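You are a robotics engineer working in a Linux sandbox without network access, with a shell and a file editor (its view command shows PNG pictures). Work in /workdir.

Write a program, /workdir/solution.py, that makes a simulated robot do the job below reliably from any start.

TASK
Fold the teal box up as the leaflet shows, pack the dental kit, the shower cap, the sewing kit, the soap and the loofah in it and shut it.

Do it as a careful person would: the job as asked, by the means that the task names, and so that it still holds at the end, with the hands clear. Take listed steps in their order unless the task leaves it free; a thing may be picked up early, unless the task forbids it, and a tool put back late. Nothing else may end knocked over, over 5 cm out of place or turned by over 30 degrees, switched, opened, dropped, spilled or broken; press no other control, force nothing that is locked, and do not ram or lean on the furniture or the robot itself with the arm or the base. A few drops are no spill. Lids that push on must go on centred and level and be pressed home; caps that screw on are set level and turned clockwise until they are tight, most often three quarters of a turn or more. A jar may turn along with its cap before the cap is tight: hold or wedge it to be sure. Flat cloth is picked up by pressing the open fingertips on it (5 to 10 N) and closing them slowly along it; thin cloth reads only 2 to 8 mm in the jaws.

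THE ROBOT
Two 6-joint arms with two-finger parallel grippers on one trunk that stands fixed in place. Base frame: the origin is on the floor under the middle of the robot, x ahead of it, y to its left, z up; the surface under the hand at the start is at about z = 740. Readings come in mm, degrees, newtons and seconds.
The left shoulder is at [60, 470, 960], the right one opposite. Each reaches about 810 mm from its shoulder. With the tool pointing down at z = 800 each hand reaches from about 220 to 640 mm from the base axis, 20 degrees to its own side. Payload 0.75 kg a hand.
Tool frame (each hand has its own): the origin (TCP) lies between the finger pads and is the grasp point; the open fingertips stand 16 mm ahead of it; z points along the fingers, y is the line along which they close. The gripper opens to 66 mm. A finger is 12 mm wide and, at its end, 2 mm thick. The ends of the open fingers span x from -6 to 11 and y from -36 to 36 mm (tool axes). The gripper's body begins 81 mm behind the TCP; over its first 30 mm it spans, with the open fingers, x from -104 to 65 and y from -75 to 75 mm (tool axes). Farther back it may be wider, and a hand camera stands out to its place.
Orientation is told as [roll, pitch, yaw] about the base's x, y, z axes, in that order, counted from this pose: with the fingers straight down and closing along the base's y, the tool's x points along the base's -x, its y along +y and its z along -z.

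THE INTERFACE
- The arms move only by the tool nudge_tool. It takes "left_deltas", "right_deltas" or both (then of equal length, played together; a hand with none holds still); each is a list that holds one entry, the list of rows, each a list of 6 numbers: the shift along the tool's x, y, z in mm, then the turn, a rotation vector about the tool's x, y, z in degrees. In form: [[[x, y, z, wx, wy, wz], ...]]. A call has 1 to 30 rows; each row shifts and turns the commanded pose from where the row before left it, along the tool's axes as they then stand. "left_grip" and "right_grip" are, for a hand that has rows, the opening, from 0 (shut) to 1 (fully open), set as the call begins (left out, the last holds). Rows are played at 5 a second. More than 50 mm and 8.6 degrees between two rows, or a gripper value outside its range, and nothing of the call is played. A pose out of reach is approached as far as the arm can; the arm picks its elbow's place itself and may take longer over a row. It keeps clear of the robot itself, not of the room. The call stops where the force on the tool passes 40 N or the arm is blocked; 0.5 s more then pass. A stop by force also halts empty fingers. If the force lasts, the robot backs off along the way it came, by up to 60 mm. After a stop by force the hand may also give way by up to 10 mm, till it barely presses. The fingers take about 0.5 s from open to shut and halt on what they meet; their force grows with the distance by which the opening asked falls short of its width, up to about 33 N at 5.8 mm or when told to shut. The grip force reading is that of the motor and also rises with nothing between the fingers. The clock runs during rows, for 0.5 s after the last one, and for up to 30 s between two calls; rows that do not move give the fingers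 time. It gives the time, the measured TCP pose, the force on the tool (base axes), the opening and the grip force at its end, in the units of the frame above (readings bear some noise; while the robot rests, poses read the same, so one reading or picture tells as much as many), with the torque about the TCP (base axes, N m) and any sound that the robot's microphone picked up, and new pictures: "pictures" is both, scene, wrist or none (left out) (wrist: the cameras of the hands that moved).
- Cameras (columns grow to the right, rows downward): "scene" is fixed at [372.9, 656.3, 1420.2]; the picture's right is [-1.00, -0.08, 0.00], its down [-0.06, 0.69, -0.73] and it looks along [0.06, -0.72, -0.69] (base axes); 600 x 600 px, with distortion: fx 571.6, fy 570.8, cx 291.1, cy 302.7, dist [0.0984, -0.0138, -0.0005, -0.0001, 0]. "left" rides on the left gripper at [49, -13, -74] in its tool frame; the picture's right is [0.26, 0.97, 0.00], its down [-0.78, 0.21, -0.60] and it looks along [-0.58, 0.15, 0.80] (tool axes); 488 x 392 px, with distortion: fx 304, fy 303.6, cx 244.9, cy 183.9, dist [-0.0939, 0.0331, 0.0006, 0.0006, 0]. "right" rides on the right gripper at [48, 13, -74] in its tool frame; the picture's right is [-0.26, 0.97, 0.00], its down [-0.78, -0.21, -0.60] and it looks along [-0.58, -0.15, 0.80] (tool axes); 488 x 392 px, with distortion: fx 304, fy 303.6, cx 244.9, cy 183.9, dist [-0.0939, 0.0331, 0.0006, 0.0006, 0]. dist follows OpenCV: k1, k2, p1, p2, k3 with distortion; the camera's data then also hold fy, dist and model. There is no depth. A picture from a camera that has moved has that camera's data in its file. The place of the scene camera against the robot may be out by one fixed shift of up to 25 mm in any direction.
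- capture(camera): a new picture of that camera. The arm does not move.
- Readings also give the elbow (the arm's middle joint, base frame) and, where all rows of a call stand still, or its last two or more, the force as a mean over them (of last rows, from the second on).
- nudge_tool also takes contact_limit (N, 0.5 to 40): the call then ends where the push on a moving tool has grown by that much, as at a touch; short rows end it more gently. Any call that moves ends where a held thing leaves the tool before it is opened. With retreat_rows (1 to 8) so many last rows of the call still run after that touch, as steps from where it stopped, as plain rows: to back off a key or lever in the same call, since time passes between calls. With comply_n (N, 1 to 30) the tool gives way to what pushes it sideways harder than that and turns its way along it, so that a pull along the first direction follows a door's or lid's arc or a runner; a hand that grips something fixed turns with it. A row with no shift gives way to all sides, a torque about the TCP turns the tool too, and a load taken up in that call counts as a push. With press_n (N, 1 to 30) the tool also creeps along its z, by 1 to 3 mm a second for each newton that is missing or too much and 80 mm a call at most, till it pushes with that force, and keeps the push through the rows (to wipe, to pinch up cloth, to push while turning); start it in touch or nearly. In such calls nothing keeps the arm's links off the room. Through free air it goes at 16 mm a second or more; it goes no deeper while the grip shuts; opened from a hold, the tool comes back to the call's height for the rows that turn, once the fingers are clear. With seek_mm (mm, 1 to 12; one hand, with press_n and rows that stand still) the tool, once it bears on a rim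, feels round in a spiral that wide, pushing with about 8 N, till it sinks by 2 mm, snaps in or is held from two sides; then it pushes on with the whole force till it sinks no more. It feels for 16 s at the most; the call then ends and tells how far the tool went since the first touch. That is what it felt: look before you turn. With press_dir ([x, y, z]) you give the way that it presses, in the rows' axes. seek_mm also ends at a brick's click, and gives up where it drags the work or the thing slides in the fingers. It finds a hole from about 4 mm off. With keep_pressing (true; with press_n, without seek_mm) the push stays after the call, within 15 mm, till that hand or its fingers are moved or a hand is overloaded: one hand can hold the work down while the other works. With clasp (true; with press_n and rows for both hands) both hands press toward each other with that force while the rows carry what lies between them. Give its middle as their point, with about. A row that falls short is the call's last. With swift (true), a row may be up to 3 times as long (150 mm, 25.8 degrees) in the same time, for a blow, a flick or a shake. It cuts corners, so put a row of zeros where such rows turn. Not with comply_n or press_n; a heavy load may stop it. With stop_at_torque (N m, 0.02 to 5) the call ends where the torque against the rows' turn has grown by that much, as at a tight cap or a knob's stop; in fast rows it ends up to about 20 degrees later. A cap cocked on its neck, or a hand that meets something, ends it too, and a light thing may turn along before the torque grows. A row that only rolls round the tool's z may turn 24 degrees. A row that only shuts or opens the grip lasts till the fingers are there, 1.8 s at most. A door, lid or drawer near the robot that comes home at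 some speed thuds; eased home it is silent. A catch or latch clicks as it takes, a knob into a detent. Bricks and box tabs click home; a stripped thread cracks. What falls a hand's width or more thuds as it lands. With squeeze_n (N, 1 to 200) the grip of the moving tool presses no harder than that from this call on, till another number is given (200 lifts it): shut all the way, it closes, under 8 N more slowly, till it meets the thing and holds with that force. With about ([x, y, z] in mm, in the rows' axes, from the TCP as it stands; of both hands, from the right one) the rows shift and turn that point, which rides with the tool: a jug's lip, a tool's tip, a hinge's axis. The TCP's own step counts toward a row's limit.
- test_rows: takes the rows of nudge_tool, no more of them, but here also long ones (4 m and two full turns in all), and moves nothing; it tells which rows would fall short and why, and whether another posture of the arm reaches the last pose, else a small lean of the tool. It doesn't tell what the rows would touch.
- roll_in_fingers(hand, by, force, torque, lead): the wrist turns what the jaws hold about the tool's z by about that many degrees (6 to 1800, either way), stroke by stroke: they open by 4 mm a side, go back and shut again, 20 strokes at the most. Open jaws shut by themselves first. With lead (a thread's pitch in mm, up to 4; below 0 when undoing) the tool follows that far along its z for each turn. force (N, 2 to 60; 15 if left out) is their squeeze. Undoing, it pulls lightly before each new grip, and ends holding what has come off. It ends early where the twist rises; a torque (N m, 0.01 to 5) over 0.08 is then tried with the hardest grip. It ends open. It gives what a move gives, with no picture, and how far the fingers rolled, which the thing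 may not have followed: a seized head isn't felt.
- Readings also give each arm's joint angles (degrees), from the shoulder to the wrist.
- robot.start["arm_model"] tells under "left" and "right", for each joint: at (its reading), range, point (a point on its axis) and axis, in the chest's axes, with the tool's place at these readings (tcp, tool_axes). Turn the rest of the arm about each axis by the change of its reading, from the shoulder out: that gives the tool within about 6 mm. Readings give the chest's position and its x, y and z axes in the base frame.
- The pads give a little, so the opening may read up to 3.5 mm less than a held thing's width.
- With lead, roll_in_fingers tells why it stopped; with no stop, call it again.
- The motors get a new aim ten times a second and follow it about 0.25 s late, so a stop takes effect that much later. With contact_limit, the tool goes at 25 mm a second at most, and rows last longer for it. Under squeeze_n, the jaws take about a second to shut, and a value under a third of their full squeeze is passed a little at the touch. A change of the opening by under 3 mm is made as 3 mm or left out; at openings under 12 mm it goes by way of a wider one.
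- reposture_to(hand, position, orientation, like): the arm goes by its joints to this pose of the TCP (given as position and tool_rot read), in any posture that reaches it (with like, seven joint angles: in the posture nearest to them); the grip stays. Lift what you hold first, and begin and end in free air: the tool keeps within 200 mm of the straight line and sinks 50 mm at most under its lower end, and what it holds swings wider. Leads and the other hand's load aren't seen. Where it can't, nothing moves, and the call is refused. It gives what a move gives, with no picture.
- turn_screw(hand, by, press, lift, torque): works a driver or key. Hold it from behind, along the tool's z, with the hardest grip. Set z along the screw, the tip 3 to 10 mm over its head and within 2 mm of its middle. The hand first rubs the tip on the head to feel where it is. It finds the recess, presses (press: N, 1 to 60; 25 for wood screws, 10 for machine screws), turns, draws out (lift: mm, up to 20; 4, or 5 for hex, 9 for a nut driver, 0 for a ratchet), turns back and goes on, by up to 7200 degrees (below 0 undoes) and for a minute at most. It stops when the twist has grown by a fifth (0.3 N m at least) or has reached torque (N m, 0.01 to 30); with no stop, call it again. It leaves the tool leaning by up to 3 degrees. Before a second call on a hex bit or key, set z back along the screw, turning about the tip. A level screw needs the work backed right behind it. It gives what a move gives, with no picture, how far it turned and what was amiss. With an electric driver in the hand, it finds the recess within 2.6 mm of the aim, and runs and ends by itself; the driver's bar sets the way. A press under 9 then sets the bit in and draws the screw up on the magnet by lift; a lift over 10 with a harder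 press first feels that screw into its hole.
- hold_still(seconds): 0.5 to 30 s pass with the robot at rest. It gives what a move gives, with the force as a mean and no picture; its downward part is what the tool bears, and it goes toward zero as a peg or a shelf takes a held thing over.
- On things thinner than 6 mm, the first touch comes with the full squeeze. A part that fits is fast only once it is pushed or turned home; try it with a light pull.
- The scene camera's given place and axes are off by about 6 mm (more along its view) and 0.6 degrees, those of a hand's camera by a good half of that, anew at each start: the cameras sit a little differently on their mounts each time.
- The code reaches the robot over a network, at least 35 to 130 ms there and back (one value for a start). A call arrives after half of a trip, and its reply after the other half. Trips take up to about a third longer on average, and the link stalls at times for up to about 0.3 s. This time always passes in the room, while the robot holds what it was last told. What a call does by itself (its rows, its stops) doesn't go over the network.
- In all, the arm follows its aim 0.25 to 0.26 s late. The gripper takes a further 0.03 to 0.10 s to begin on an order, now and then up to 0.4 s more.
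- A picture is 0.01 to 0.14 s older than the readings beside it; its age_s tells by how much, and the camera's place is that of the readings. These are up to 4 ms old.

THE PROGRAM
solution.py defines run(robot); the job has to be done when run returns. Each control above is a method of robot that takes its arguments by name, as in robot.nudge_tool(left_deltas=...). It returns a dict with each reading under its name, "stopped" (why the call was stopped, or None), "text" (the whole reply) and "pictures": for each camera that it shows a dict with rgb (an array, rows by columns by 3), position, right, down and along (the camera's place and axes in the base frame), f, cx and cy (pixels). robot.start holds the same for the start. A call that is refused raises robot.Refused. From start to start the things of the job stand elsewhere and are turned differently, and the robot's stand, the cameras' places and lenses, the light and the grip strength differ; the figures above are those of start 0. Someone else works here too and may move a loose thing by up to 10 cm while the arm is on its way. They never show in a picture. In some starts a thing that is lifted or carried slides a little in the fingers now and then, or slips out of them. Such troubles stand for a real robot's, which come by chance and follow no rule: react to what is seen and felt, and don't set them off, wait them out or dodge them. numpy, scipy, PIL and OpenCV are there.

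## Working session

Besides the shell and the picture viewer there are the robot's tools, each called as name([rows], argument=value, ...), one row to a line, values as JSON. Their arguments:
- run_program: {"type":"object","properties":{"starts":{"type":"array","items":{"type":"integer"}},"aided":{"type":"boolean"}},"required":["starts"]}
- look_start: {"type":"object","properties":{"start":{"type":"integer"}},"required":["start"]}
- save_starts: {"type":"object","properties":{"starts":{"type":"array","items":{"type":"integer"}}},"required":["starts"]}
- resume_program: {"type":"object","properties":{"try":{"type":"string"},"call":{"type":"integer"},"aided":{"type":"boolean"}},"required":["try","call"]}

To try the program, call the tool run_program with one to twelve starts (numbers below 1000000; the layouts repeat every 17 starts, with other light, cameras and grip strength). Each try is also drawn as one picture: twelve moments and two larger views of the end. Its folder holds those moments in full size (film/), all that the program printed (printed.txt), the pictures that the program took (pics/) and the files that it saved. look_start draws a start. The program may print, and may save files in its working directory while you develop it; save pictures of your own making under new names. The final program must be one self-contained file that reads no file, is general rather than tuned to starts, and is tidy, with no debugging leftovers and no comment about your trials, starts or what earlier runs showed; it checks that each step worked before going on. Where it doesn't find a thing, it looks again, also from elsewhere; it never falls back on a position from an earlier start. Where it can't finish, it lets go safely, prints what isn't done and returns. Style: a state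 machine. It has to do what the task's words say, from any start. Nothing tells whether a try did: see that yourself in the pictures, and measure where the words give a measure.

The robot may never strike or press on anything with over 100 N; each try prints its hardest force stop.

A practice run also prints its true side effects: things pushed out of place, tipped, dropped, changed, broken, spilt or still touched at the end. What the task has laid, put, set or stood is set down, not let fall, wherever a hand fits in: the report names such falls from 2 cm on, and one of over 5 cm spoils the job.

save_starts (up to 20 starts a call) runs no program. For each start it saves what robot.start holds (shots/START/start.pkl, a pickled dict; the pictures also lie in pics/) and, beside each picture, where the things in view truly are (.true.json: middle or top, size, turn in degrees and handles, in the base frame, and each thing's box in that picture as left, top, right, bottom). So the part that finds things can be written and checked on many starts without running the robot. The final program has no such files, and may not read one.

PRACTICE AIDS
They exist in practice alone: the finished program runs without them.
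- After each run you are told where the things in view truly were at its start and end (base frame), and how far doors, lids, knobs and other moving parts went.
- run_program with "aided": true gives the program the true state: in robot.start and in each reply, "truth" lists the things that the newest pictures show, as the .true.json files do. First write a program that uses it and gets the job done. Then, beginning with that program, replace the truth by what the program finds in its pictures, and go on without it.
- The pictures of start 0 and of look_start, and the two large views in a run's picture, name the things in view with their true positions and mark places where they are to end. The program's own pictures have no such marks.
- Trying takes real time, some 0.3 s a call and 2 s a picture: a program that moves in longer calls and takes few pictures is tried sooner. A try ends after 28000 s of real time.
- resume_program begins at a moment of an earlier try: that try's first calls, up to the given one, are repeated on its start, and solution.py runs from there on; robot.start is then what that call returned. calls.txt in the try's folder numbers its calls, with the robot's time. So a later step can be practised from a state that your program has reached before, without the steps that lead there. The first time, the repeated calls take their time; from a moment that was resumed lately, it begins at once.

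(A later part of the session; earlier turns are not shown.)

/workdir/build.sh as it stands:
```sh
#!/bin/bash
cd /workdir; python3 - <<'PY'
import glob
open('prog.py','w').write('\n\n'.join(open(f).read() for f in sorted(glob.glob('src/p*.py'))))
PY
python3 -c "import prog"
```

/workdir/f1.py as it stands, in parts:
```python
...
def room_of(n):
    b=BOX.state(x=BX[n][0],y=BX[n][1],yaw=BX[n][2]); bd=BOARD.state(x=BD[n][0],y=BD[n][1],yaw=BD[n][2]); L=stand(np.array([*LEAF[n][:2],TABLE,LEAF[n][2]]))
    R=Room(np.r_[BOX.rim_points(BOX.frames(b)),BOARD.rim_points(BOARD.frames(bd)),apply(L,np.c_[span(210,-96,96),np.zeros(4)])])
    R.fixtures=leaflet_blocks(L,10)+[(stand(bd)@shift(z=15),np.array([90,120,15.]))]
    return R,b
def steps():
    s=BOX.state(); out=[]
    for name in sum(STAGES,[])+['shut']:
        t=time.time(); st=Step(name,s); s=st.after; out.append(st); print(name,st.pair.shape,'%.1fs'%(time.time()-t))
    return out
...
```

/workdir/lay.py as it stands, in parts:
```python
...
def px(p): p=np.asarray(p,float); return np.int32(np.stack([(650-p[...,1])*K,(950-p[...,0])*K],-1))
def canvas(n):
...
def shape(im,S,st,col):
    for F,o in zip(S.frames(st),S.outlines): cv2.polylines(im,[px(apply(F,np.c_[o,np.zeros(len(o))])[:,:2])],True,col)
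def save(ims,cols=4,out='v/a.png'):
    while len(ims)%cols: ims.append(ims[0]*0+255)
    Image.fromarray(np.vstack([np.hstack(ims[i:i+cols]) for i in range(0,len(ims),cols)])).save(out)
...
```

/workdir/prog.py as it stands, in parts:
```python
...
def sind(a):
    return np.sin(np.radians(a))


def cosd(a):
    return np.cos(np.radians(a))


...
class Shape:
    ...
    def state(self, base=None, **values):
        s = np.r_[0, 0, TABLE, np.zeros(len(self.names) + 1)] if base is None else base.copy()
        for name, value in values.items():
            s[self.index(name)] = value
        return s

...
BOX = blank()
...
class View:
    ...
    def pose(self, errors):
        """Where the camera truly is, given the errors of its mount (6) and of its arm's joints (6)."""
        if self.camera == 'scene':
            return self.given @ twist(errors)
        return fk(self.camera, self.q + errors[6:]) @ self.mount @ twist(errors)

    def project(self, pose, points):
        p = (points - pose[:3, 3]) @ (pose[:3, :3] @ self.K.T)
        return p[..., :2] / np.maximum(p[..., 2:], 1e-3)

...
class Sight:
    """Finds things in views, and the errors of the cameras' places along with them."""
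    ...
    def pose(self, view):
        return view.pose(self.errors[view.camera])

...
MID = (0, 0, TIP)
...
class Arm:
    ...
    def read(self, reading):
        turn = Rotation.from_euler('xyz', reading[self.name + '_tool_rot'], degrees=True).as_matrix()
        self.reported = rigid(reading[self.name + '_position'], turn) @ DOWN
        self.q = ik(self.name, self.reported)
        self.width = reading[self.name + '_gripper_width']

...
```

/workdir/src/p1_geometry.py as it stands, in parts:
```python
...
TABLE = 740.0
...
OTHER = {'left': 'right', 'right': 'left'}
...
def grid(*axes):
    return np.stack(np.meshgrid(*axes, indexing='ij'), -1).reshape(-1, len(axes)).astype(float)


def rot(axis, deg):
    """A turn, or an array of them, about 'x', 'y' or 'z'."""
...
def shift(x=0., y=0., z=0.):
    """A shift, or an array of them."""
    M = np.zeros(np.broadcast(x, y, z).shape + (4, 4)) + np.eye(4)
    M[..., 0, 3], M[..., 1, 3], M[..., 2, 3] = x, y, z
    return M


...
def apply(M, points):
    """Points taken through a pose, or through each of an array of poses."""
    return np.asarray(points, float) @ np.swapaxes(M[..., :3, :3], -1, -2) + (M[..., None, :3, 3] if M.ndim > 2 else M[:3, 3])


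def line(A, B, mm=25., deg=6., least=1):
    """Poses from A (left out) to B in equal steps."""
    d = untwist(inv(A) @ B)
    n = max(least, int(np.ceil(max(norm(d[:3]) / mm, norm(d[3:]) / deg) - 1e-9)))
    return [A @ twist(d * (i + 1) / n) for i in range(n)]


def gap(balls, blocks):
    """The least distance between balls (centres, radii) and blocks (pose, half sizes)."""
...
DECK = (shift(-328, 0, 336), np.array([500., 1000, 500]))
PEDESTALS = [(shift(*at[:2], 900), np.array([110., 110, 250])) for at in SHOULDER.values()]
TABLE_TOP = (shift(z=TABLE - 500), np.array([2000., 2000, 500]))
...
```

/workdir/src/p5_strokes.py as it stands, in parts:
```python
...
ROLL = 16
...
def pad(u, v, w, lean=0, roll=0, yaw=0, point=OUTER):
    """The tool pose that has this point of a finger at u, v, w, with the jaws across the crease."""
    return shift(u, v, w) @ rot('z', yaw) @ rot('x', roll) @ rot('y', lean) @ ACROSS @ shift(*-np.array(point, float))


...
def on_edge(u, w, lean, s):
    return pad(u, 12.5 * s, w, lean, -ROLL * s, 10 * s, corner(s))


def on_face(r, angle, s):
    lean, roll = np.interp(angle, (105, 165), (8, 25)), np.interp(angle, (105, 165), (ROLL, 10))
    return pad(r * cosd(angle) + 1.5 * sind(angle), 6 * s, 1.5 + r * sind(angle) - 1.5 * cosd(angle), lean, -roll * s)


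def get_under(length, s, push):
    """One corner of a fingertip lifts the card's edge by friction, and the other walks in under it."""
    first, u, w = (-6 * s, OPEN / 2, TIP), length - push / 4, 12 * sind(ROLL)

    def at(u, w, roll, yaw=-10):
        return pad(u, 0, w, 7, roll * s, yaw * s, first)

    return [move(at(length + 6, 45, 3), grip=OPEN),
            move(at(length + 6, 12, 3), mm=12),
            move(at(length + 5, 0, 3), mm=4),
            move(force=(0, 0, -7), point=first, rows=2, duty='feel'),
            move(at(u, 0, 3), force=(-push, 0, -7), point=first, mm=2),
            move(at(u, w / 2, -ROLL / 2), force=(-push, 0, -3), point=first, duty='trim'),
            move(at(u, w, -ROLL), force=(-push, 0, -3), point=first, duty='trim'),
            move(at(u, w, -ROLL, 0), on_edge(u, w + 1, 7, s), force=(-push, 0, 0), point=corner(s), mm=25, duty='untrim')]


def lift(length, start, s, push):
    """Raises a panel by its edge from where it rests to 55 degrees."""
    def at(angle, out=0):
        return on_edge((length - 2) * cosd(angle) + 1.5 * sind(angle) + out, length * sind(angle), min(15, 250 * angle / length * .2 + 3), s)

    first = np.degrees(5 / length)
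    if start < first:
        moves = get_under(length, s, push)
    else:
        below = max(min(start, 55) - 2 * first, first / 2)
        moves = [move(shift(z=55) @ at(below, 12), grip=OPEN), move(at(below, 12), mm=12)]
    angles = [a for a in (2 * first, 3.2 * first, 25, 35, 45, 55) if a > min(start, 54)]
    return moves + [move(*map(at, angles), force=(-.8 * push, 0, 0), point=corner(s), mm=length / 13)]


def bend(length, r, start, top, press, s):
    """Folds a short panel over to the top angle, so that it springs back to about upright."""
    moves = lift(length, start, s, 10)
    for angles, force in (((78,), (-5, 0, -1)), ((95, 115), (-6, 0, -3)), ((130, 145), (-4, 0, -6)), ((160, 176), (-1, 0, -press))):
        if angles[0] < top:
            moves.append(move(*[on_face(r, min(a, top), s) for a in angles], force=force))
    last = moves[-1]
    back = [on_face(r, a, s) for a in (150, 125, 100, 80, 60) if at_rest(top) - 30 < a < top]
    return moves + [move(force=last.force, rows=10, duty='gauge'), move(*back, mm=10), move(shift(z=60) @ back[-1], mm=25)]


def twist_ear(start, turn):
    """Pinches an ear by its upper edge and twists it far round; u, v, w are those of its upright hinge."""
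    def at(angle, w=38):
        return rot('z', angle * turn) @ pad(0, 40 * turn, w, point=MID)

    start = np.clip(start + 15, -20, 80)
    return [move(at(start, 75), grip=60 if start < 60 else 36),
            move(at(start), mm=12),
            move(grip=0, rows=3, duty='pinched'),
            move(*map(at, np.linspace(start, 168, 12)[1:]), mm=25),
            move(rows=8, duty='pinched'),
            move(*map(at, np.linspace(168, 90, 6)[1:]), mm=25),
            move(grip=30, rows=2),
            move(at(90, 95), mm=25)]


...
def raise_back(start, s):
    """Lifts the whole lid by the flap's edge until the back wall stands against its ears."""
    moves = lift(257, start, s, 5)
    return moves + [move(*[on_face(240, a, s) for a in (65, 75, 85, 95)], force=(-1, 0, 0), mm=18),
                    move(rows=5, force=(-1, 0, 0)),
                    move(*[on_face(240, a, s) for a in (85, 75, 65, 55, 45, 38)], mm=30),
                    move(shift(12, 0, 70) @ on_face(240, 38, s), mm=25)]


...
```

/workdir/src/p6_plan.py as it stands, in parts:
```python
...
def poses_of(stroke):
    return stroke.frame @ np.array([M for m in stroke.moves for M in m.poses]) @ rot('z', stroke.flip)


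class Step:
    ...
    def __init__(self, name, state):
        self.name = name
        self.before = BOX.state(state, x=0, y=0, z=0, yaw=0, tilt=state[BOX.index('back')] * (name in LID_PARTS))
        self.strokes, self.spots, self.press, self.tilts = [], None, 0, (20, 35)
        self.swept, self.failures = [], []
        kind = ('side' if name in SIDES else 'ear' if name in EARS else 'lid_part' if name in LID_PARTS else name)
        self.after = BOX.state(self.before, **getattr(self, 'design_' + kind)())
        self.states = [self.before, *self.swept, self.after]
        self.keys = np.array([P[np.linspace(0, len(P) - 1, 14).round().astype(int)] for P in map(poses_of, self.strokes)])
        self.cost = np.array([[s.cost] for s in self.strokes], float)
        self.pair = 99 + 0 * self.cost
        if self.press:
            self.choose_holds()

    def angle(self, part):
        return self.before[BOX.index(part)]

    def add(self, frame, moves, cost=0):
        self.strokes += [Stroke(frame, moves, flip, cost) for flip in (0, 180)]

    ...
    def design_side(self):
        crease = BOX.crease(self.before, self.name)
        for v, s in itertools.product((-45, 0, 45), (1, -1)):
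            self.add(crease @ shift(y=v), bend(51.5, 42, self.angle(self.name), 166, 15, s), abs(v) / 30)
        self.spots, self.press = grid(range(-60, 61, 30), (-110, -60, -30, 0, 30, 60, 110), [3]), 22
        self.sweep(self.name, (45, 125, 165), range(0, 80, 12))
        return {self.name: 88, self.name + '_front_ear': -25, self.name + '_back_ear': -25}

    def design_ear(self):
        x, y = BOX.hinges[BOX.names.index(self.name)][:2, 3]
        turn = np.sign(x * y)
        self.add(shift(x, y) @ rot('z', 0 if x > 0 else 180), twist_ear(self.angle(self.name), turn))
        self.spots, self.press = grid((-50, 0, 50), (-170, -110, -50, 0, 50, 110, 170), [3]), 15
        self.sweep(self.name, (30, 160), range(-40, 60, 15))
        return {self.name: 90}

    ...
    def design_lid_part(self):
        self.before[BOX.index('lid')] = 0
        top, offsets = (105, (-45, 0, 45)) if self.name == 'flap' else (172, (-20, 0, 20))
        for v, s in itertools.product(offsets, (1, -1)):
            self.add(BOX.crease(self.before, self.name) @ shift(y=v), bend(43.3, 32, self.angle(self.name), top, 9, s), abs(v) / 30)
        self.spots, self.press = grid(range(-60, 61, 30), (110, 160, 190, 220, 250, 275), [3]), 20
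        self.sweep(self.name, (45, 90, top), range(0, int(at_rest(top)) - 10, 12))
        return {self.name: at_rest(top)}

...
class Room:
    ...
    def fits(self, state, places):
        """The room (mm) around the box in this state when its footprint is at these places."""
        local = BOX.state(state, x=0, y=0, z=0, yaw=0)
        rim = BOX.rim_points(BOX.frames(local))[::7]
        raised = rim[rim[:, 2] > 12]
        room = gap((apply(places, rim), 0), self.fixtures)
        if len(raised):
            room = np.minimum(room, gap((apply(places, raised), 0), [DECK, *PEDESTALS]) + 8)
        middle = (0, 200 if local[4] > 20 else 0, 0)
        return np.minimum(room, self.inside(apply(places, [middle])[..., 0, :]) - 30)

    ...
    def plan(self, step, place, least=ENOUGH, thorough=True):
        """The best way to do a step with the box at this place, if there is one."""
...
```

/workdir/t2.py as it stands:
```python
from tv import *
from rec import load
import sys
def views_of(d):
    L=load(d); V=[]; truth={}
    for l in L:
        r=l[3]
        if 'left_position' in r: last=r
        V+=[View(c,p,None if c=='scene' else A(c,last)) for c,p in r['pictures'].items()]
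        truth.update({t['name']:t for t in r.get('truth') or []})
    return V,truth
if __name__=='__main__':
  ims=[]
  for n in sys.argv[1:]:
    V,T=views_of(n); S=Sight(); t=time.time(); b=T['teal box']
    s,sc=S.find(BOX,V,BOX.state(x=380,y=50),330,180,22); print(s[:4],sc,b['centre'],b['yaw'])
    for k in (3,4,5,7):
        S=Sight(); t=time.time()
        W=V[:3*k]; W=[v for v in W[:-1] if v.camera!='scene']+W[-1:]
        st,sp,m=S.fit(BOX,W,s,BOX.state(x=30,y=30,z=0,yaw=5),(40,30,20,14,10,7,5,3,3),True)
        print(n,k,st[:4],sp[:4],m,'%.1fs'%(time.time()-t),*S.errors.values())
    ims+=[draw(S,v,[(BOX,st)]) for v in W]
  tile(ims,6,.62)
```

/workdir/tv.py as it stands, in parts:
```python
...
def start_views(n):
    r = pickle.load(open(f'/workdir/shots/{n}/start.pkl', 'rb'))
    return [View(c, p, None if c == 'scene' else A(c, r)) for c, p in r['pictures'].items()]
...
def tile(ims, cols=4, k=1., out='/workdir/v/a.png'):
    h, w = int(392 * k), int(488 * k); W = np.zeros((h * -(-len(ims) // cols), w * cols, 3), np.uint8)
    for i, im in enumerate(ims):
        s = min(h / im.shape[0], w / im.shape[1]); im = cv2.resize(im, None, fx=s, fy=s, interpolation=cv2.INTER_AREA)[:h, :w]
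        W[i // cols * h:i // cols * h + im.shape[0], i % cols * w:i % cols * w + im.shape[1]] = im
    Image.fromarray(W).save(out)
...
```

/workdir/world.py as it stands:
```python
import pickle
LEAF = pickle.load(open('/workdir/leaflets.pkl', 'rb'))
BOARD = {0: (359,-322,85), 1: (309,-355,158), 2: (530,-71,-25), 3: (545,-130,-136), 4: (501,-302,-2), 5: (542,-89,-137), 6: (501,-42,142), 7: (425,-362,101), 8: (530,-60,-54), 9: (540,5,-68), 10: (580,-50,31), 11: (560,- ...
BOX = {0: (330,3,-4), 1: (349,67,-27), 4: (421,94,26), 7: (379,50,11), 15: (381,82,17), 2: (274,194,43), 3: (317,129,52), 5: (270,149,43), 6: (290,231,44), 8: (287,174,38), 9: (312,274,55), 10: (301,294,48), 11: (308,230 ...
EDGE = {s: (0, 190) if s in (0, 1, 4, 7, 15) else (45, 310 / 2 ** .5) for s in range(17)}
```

View /workdir/v/a.png

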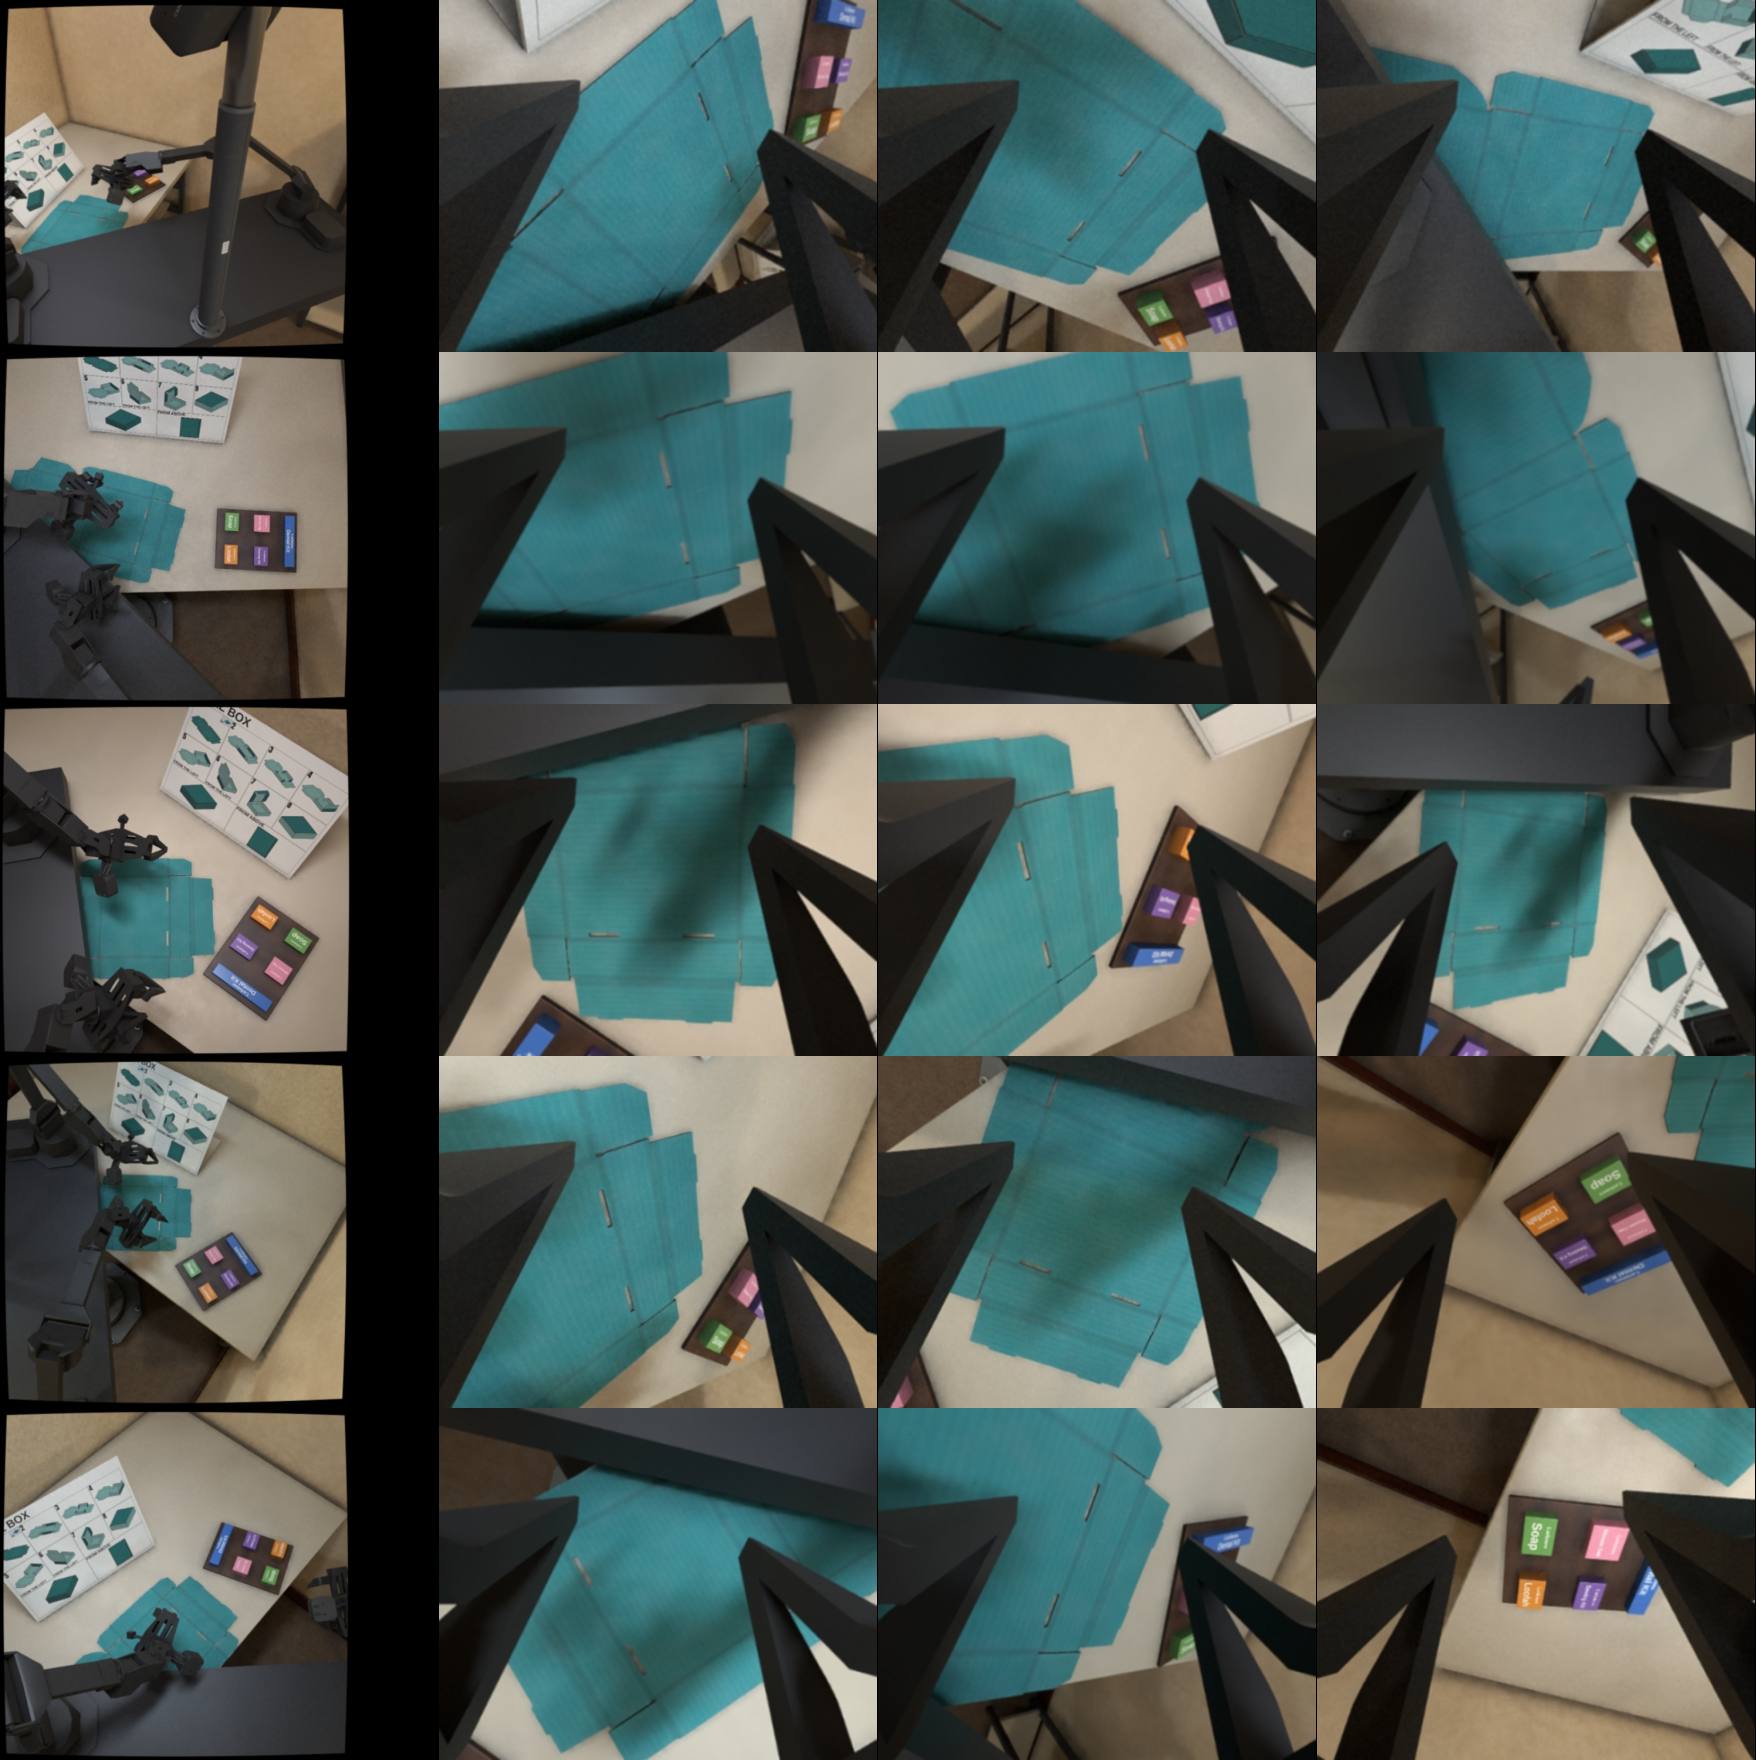

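```bash
cd /workdir && cat > t6.py <<'E'
from t2 import *
ims=[]
for d,ks in (('059_start11',(0,1)),('059_start12',(0,2)),('059_start2',(0,)),('059_start9',(0,))):
    V,T=views_of(d); S=Sight(); b=T['teal box']
    st,sp,m=S.fit(BOX,[v for v in V if v.camera!='scene'],BOX.state(x=b['centre'][0],y=b['centre'][1],yaw=b['yaw']),BOX.state(x=.3,y=.3,z=0,yaw=.1),(40,30,20,14,10,7,5,3,3),True)
    W=[v for v in V if v.camera!='scene']; W.sort(key=lambda v:v.given[0,2]+.5*v.given[1,2])
    for k in ks:
        v=W[k]; im=(255*(np.clip(v.rgb/130,0,1))**.6).astype(np.uint8)
        for (x,z),c in (((160,824),(255,0,0)),((160,804),(255,255,0)),((160,784),(0,255,0)),((160,764),(255,0,255))):
            P=np.c_[np.full(200,x),np.linspace(-300,600,200),np.full(200,z)]
            for u in v.project(S.pose(v),P):
                if abs(u).max()<1e4: cv2.circle(im,(int(u[0]),int(u[1])),1,c,-1)
        ims.append(im); print(S.pose(v)[:3,3])
tile(ims,3,1.1)
E
python3 t6.py
```

```text
[496.5 253.  965.6]
[ 352.   265.3 1025. ]
[ 240.4  261.2 1040.2]
[ 227.3   22.1 1111.2]
[ 305.3  152.2 1046.6]
[367.  509.3 941.7]
```

View /workdir/v/a.png

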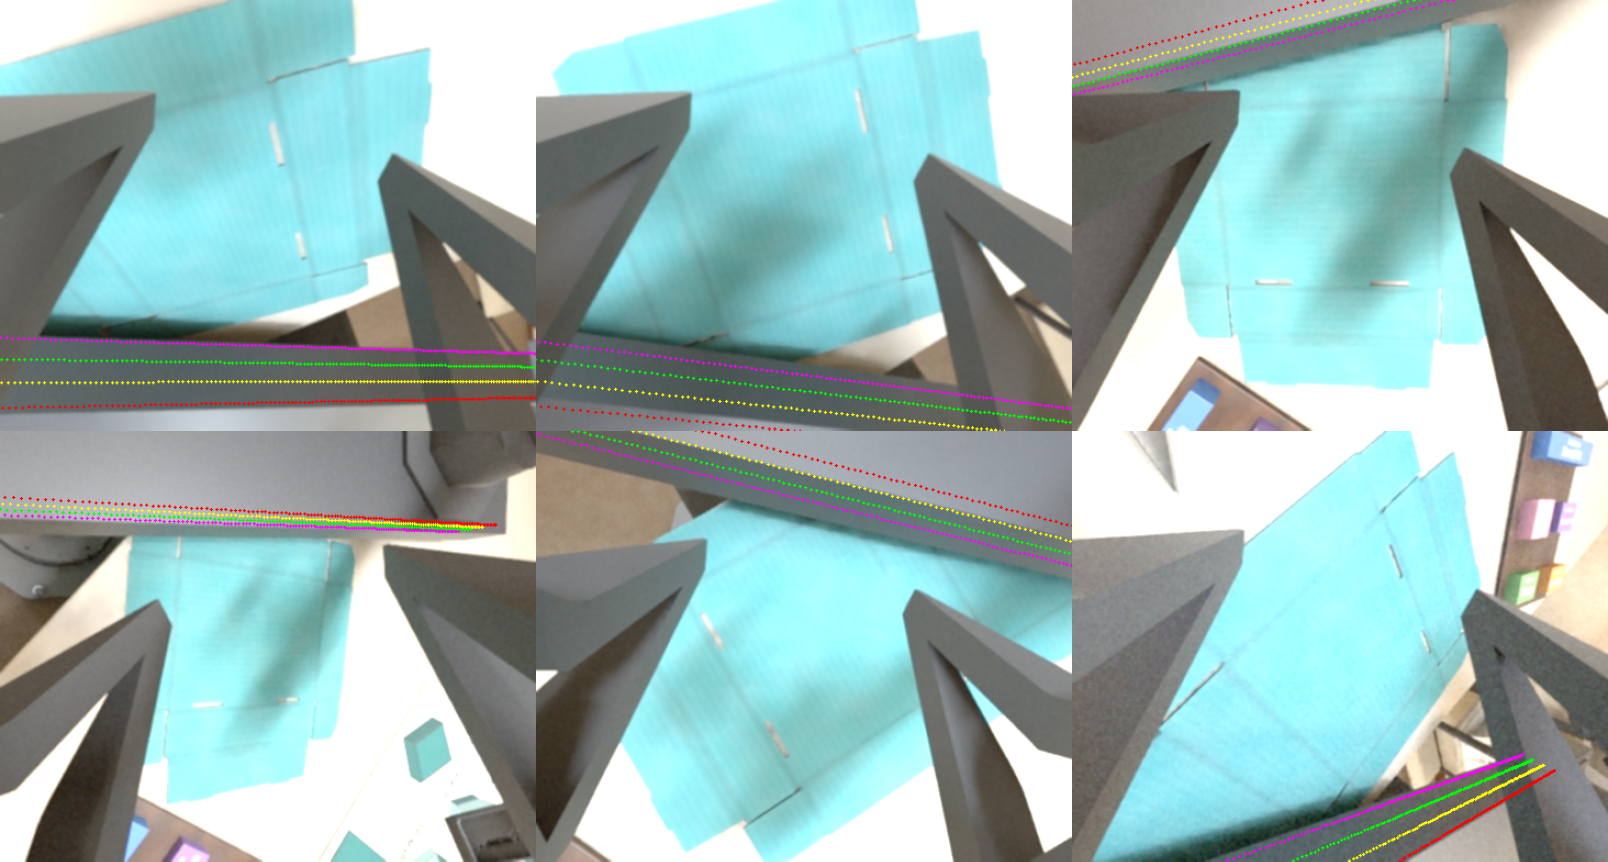

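```bash
cd /workdir && python3 - <<'E'
s=open('src/p5_strokes.py').read()
s=s.replace('''def on_face(r, angle, s):
    lean, roll = np.interp(angle, (105, 165), (8, 25)), np.interp(angle, (105, 165), (ROLL, 10))''','''def on_face(r, angle, s, lean=7):
    lean, roll = np.interp(angle, (105, 165), (lean, max(25, lean + 8))), np.interp(angle, (105, 165), (ROLL, 10))''')
s=s.replace("def get_under(length, s, push):","def get_under(length, s, push, lean=7):").replace("return pad(u, 0, w, 7, roll * s, yaw * s, first)","return pad(u, 0, w, lean, roll * s, yaw * s, first)").replace("on_edge(u, w + 1, 7, s)","on_edge(u, w + 1, lean, s)")
s=s.replace("def lift(length, start, s, push):","def lift(length, start, s, push, lean):").replace("min(15, 250 * angle / length * .2 + 3), s)","lean + min(8, angle / 1.5), s)").replace("get_under(length, s, push)\n    else","get_under(length, s, push, lean)\n    else")
s=s.replace("def bend(length, r, start, top, press, s):","def bend(length, r, start, top, press, s, lean):").replace("lift(length, start, s, 10)","lift(length, start, s, 10, lean)").replace("on_face(r, min(a, top), s)","on_face(r, min(a, top), s, lean)").replace("back = [on_face(r, a, s)","back = [on_face(r, a, s, lean)")
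s=s.replace("lift(257, start, s, 5)","lift(257, start, s, 5, 7)")
s=s.replace("def twist_ear(start, turn):","def twist_ear(start, turn, tilt):").replace("pad(0, 40 * turn, w, point=MID)","pad(0, 40 * turn, w, roll=tilt * turn, point=MID)")
open('src/p5_strokes.py','w').write(s)
s=open('src/p6_plan.py').read()
s=s.replace('''        for v, s in itertools.product((-45, 0, 45), (1, -1)):
            self.add(crease @ shift(y=v), bend(51.5, 42, self.angle(self.name), 166, 15, s), abs(v) / 30)''','''        for v, s, lean in itertools.product((-58, 0, 58), (1, -1), (7, 22)):
            self.add(crease @ shift(y=v - 6 * s), bend(51.5, 42, self.angle(self.name), 166, 15, s, lean), abs(v) / 30 + lean / 5)''')
s=s.replace('''        self.add(shift(x, y) @ rot('z', 0 if x > 0 else 180), twist_ear(self.angle(self.name), turn))
        self.spots, self.press = grid((-50, 0, 50), (-170, -110, -50, 0, 50, 110, 170), [3]), 15''','''        for tilt in (0, 12):
            self.add(shift(x, y) @ rot('z', 0 if x > 0 else 180), twist_ear(self.angle(self.name), turn, tilt), tilt / 6)
        self.spots, self.press = grid((-75, -35, 0, 35, 75), (-178, -155, -115, -55, -20, 20, 55, 115, 160, 200), [3]), 15''')
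s=s.replace("bend(43.3, 32, self.angle(self.name), top, 9, s), abs(v) / 30)","bend(43.3, 32, self.angle(self.name), top, 9, s, lean), abs(v) / 30 + lean / 5)").replace("for v, s in itertools.product(offsets, (1, -1)):","for v, s, lean in itertools.product(offsets, (1, -1), (7, 22)):")
s=s.replace("None, 0, (20, 35)","None, 0, (20, 35, 50)")
s=s.replace("room = gap((apply(places, rim), 0), self.fixtures)","room = gap((apply(places, rim), 0), self.fixtures + [COLUMN])")
s=s.replace("[DECK, *PEDESTALS]) + 8)","[DECK]))")
open('src/p6_plan.py','w').write(s)
s=open('src/p1_geometry.py').read()
s=s.replace("PEDESTALS =","COLUMN = (shift(z=500), np.array([80., 80, 500]))\nPEDESTALS =")
open('src/p1_geometry.py','w').write(s)
E
./build.sh
cat > f2.py <<'E'
from f1 import *
from lay import canvas, shape, save, px
import io, contextlib
with contextlib.redirect_stdout(io.StringIO()): S=[s for s in steps() if s.name in sys.argv[1].split(',')]
G=grid(range(250,481,14),range(0,420,14),range(-40,131,8)); P=shift(G[:,0],G[:,1],TABLE)@rot('z',G[:,2]); ims=[]
for n in map(int,sys.argv[3:]):
    R,b=room_of(n); hull=R.table; out=[]; t=time.time()
    for st in S:
        f=np.full(len(P),99.)
        for s in st.states[::-1]: ok=f>=4; f[ok]=np.minimum(f[ok],R.fits(s,P[ok]))
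        best=(0,None,None); cnt=0; idx=np.flatnonzero(f>=4); kk=1+len(idx)//400
        for k in idx[::kk]:
            p=R.plan(st,P[k],8,False)
            if p: cnt+=kk*(min(p.margin,f[k]+8)>=14); best=max(best,(min(p.margin,f[k]+8),k,p),key=lambda t:t[0])
        im=canvas(n); cv2.polylines(im,[px(hull)],True,(255,0,255))
        if best[1] is not None:
            m,k,p=best; shape(im,BOX,BOX.state(st.after,x=G[k,0],y=G[k,1],z=TABLE,yaw=G[k,2]),(0,150,150))
            for h,M in [(p.hand,P[k]@poses_of(p.stroke)[2])]+([(OTHER[p.hand],P[k]@p.hold)] if st.press else []):
                cv2.line(im,tuple(map(int,px(M[:2,3]))),tuple(map(int,px(apply(M,[0,0,-200])[:2]))),(255,0,0) if h=='left' else (0,160,0),3)
            cv2.putText(im,'%s m%.0f n%d'%(st.name,m,cnt),(40,20),0,.5,(0,0,0))
        ims.append(im); out.append('%s m%.0f %d/%d'%(''.join(w[0] for w in st.name.split('_')),best[0],cnt,len(idx)))
    print(n,' | '.join(out),'%.0fs'%(time.time()-t),flush=True)
save(ims,len(S),sys.argv[2])
E
export OMP_NUM_THREADS=1 OPENBLAS_NUM_THREADS=1; L=left,right_front_ear,left_front_ear,left_back_ear,back,left_wing
python3 f2.py $L v/a.png 2 3 5 6 8 9 & python3 f2.py $L v/b.png 10 11 12 13 14 16; wait
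```

```text
2 l m11 0/10 | rfe m19 5/20 | lfe m14 0/33 | lbe m20 1/70 | b m28 46/457 | lw m28 62/589 6s
3 l m23 20/43 | rfe m27 20/65 | lfe m14 1/89 | lbe m22 18/113 | b m18 8/479 | lw m28 69/304 7s
10 l m25 36/965 | rfe m28 375/1118 | lfe m28 156/1177 | lbe m28 128/1416 | b m28 155/1696 | lw m20 16/1536 15s
5 l m20 10/67 | rfe m22 16/106 | lfe m12 0/133 | lbe m22 9/182 | b m21 20/661 | lw m28 54/600 8s
11 l m26 52/583 | rfe m28 328/710 | lfe m25 72/769 | lbe m28 90/985 | b m28 300/1728 | lw m28 56/1253 13s
6 l m10 0/117 | rfe m25 32/179 | lfe m23 12/206 | lbe m24 15/296 | b m28 54/898 | lw m26 36/921 10s
12 l m10 0/111 | rfe m25 25/147 | lfe m14 2/177 | lbe m24 17/289 | b m28 66/790 | lw m25 45/826 9s
8 l m20 13/100 | rfe m25 30/131 | lfe m15 2/151 | lbe m25 8/174 | b m24 34/753 | lw m28 48/689 9s
13 l m20 1/65 | rfe m27 25/93 | lfe m13 0/116 | lbe m26 13/161 | b m28 66/582 | lw m28 80/556 7s
9 l m0 0/14 | rfe m13 0/34 | lfe m9 0/50 | lbe m12 0/62 | b m0 0/316 | lw m19 18/386 6s
14 l m0 0/10 | rfe m13 0/22 | lfe m0 0/44 | lbe m22 11/85 | b m25 27/363 | lw m28 38/489 6s
16 l m23 12/105 | rfe m25 29/154 | lfe m25 11/216 | lbe m19 19/271 | b m19 18/632 | lw m28 56/566 9s
```

```bash
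cd /workdir && cat > f3.py <<'E'
from f1 import *
import io, contextlib
with contextlib.redirect_stdout(io.StringIO()): S=[s for s in steps() if s.name in 'left,left_front_ear,left_back_ear,back'.split(',')]
G=grid(range(250,481,16),range(0,420,16),range(0,121,10)); P=shift(G[:,0],G[:,1],TABLE)@rot('z',G[:,2])
for n in map(int,sys.argv[1:]):
  for d,a in ((40,-30),(80,-45),(80,-10),(120,-45),(120,-10)):
    R,b=room_of(n); out=[]; t=time.time(); M,half=R.fixtures[-1]; R.fixtures[-1]=(shift(d*cosd(a),d*sind(a))@M,half)
    for st in S:
        f=np.full(len(P),99.)
        for s in st.states[::-1]: ok=f>=8; f[ok]=np.minimum(f[ok],R.fits(s,P[ok]))
        best=(0,0); cnt=0; idx=np.flatnonzero(f>=8); kk=1+len(idx)//250
        for k in idx[::kk]:
            p=R.plan(st,P[k],10,False)
            if p: cnt+=kk*(min(p.margin,f[k]+8)>=16); best=max(best,(min(p.margin,f[k]+8),k))
        out.append('%s m%2.0f n%3d y%3d'%(''.join(w[0] for w in st.name.split('_')),best[0],cnt,G[best[1],2]))
    print(n,d,a,' | '.join(out),flush=True)
E
export OMP_NUM_THREADS=1 OPENBLAS_NUM_THREADS=1
python3 f3.py 2 6 9 > o1 & python3 f3.py 12 13 14 > o2; wait; cat o1 o2
```

```text
2 40 -30 l m21 n  7 y 50 | lfe m20 n  5 y 10 | lbe m17 n  4 y 50 | b m28 n 26 y  0
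2 80 -45 l m28 n 51 y 50 | lfe m28 n 39 y 20 | lbe m28 n 27 y 50 | b m28 n 62 y 10
2 80 -10 l m27 n 42 y 50 | lfe m28 n 42 y 20 | lbe m28 n 22 y 50 | b m28 n 60 y 10
2 120 -45 l m28 n127 y 50 | lfe m28 n134 y 40 | lbe m28 n 92 y 50 | b m28 n111 y 10
2 120 -10 l m28 n116 y 50 | lfe m28 n121 y 30 | lbe m28 n 74 y 50 | b m28 n108 y 10
6 40 -30 l m21 n  1 y 90 | lfe m24 n  4 y 10 | lbe m17 n  2 y120 | b m28 n 39 y 10
6 80 -45 l m26 n 28 y 90 | lfe m27 n 30 y 10 | lbe m28 n 20 y 50 | b m28 n 88 y 10
6 80 -10 l m23 n 15 y 50 | lfe m27 n 25 y 10 | lbe m20 n 14 y120 | b m28 n 90 y 10
6 120 -45 l m28 n114 y 40 | lfe m28 n111 y 10 | lbe m28 n 96 y 50 | b m28 n176 y 20
6 120 -10 l m28 n 74 y 70 | lfe m28 n 82 y 20 | lbe m28 n 60 y 50 | b m28 n156 y 10
9 40 -30 l m19 n  1 y 90 | lfe m11 n  0 y 90 | lbe m14 n  0 y 50 | b m 0 n  0 y  0
9 80 -45 l m25 n 16 y 90 | lfe m25 n  6 y 90 | lbe m27 n  8 y 50 | b m22 n  6 y 10
9 80 -10 l m21 n  3 y 90 | lfe m27 n  7 y 10 | lbe m19 n  3 y  0 | b m19 n  8 y  0
9 120 -45 l m28 n 60 y 80 | lfe m28 n 21 y 10 | lbe m28 n 49 y 50 | b m25 n 36 y  0
9 120 -10 l m25 n 17 y 40 | lfe m28 n 46 y 10 | lbe m28 n 22 y  0 | b m28 n 30 y 10
12 40 -30 l m19 n  1 y 90 | lfe m19 n 10 y 10 | lbe m17 n  1 y  0 | b m28 n 30 y 10
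12 80 -45 l m26 n 18 y 90 | lfe m27 n 52 y 10 | lbe m28 n 26 y 50 | b m28 n 81 y 10
12 80 -10 l m23 n 10 y 50 | lfe m28 n 82 y  0 | lbe m28 n 28 y  0 | b m28 n 81 y 10
12 120 -45 l m28 n102 y 40 | lfe m28 n124 y 20 | lbe m28 n 87 y 50 | b m28 n144 y 10
12 120 -10 l m27 n100 y 50 | lfe m28 n174 y  0 | lbe m28 n 90 y 50 | b m28 n152 y 20
13 40 -30 l m27 n 29 y 60 | lfe m28 n 27 y 10 | lbe m28 n 26 y 50 | b m28 n 44 y  0
13 80 -45 l m28 n 99 y 40 | lfe m28 n 78 y 30 | lbe m28 n 81 y 50 | b m28 n 78 y 10
13 80 -10 l m28 n 91 y 60 | lfe m28 n 89 y 10 | lbe m28 n 78 y 50 | b m28 n 72 y 10
13 120 -45 l m28 n206 y 50 | lfe m28 n172 y 50 | lbe m28 n172 y 50 | b m28 n 93 y 10
13 120 -10 l m28 n200 y 60 | lfe m28 n180 y 10 | lbe m28 n152 y 50 | b m28 n 96 y 10
14 40 -30 l m 0 n  0 y  0 | lfe m11 n  0 y 90 | lbe m16 n  0 y 50 | b m28 n 14 y  0
14 80 -45 l m23 n 16 y 50 | lfe m28 n 20 y 10 | lbe m24 n 14 y 50 | b m28 n 44 y 10
14 80 -10 l m21 n 11 y 70 | lfe m28 n 29 y  0 | lbe m28 n 17 y  0 | b m28 n 52 y 10
14 120 -45 l m28 n 65 y 40 | lfe m28 n 60 y 30 | lbe m28 n 66 y 50 | b m28 n 87 y 10
14 120 -10 l m28 n 72 y 80 | lfe m28 n104 y  0 | lbe m28 n 66 y  0 | b m28 n 90 y 10
```

```bash
cd /workdir && cat > t7.py <<'E'
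from tv import *
from world import BOX as BX, BOARD as BD
import lay
ims=[]
for n in (2,3,5,6,8,9,10,11,12,13,14,16):
    v=[v for v in start_views(n) if v.camera=='scene'][0]; K=.3
    r,c=np.mgrid[:390,:440]; P=np.stack([1150-r/K,800-c/K,np.full(r.shape,TABLE)],-1); u=np.float32(v.project(v.given,P))
    im=cv2.remap(np.uint8(np.clip(v.rgb*1.15,0,255)),u[...,0],u[...,1],cv2.INTER_LINEAR)
    for x in range(0,1101,200):
        for y in range(-600,801,200): cv2.drawMarker(im,(int((800-y)*K),int((1150-x)*K)),(255,0,0) if (x,y)!=(600,0) else (0,255,0),0,6)
    cv2.putText(im,str(n),(5,20),0,.6,(255,255,0)); ims.append(im)
lay.save(ims,4)
E
python3 t7.py
```

```text
(no output)
```

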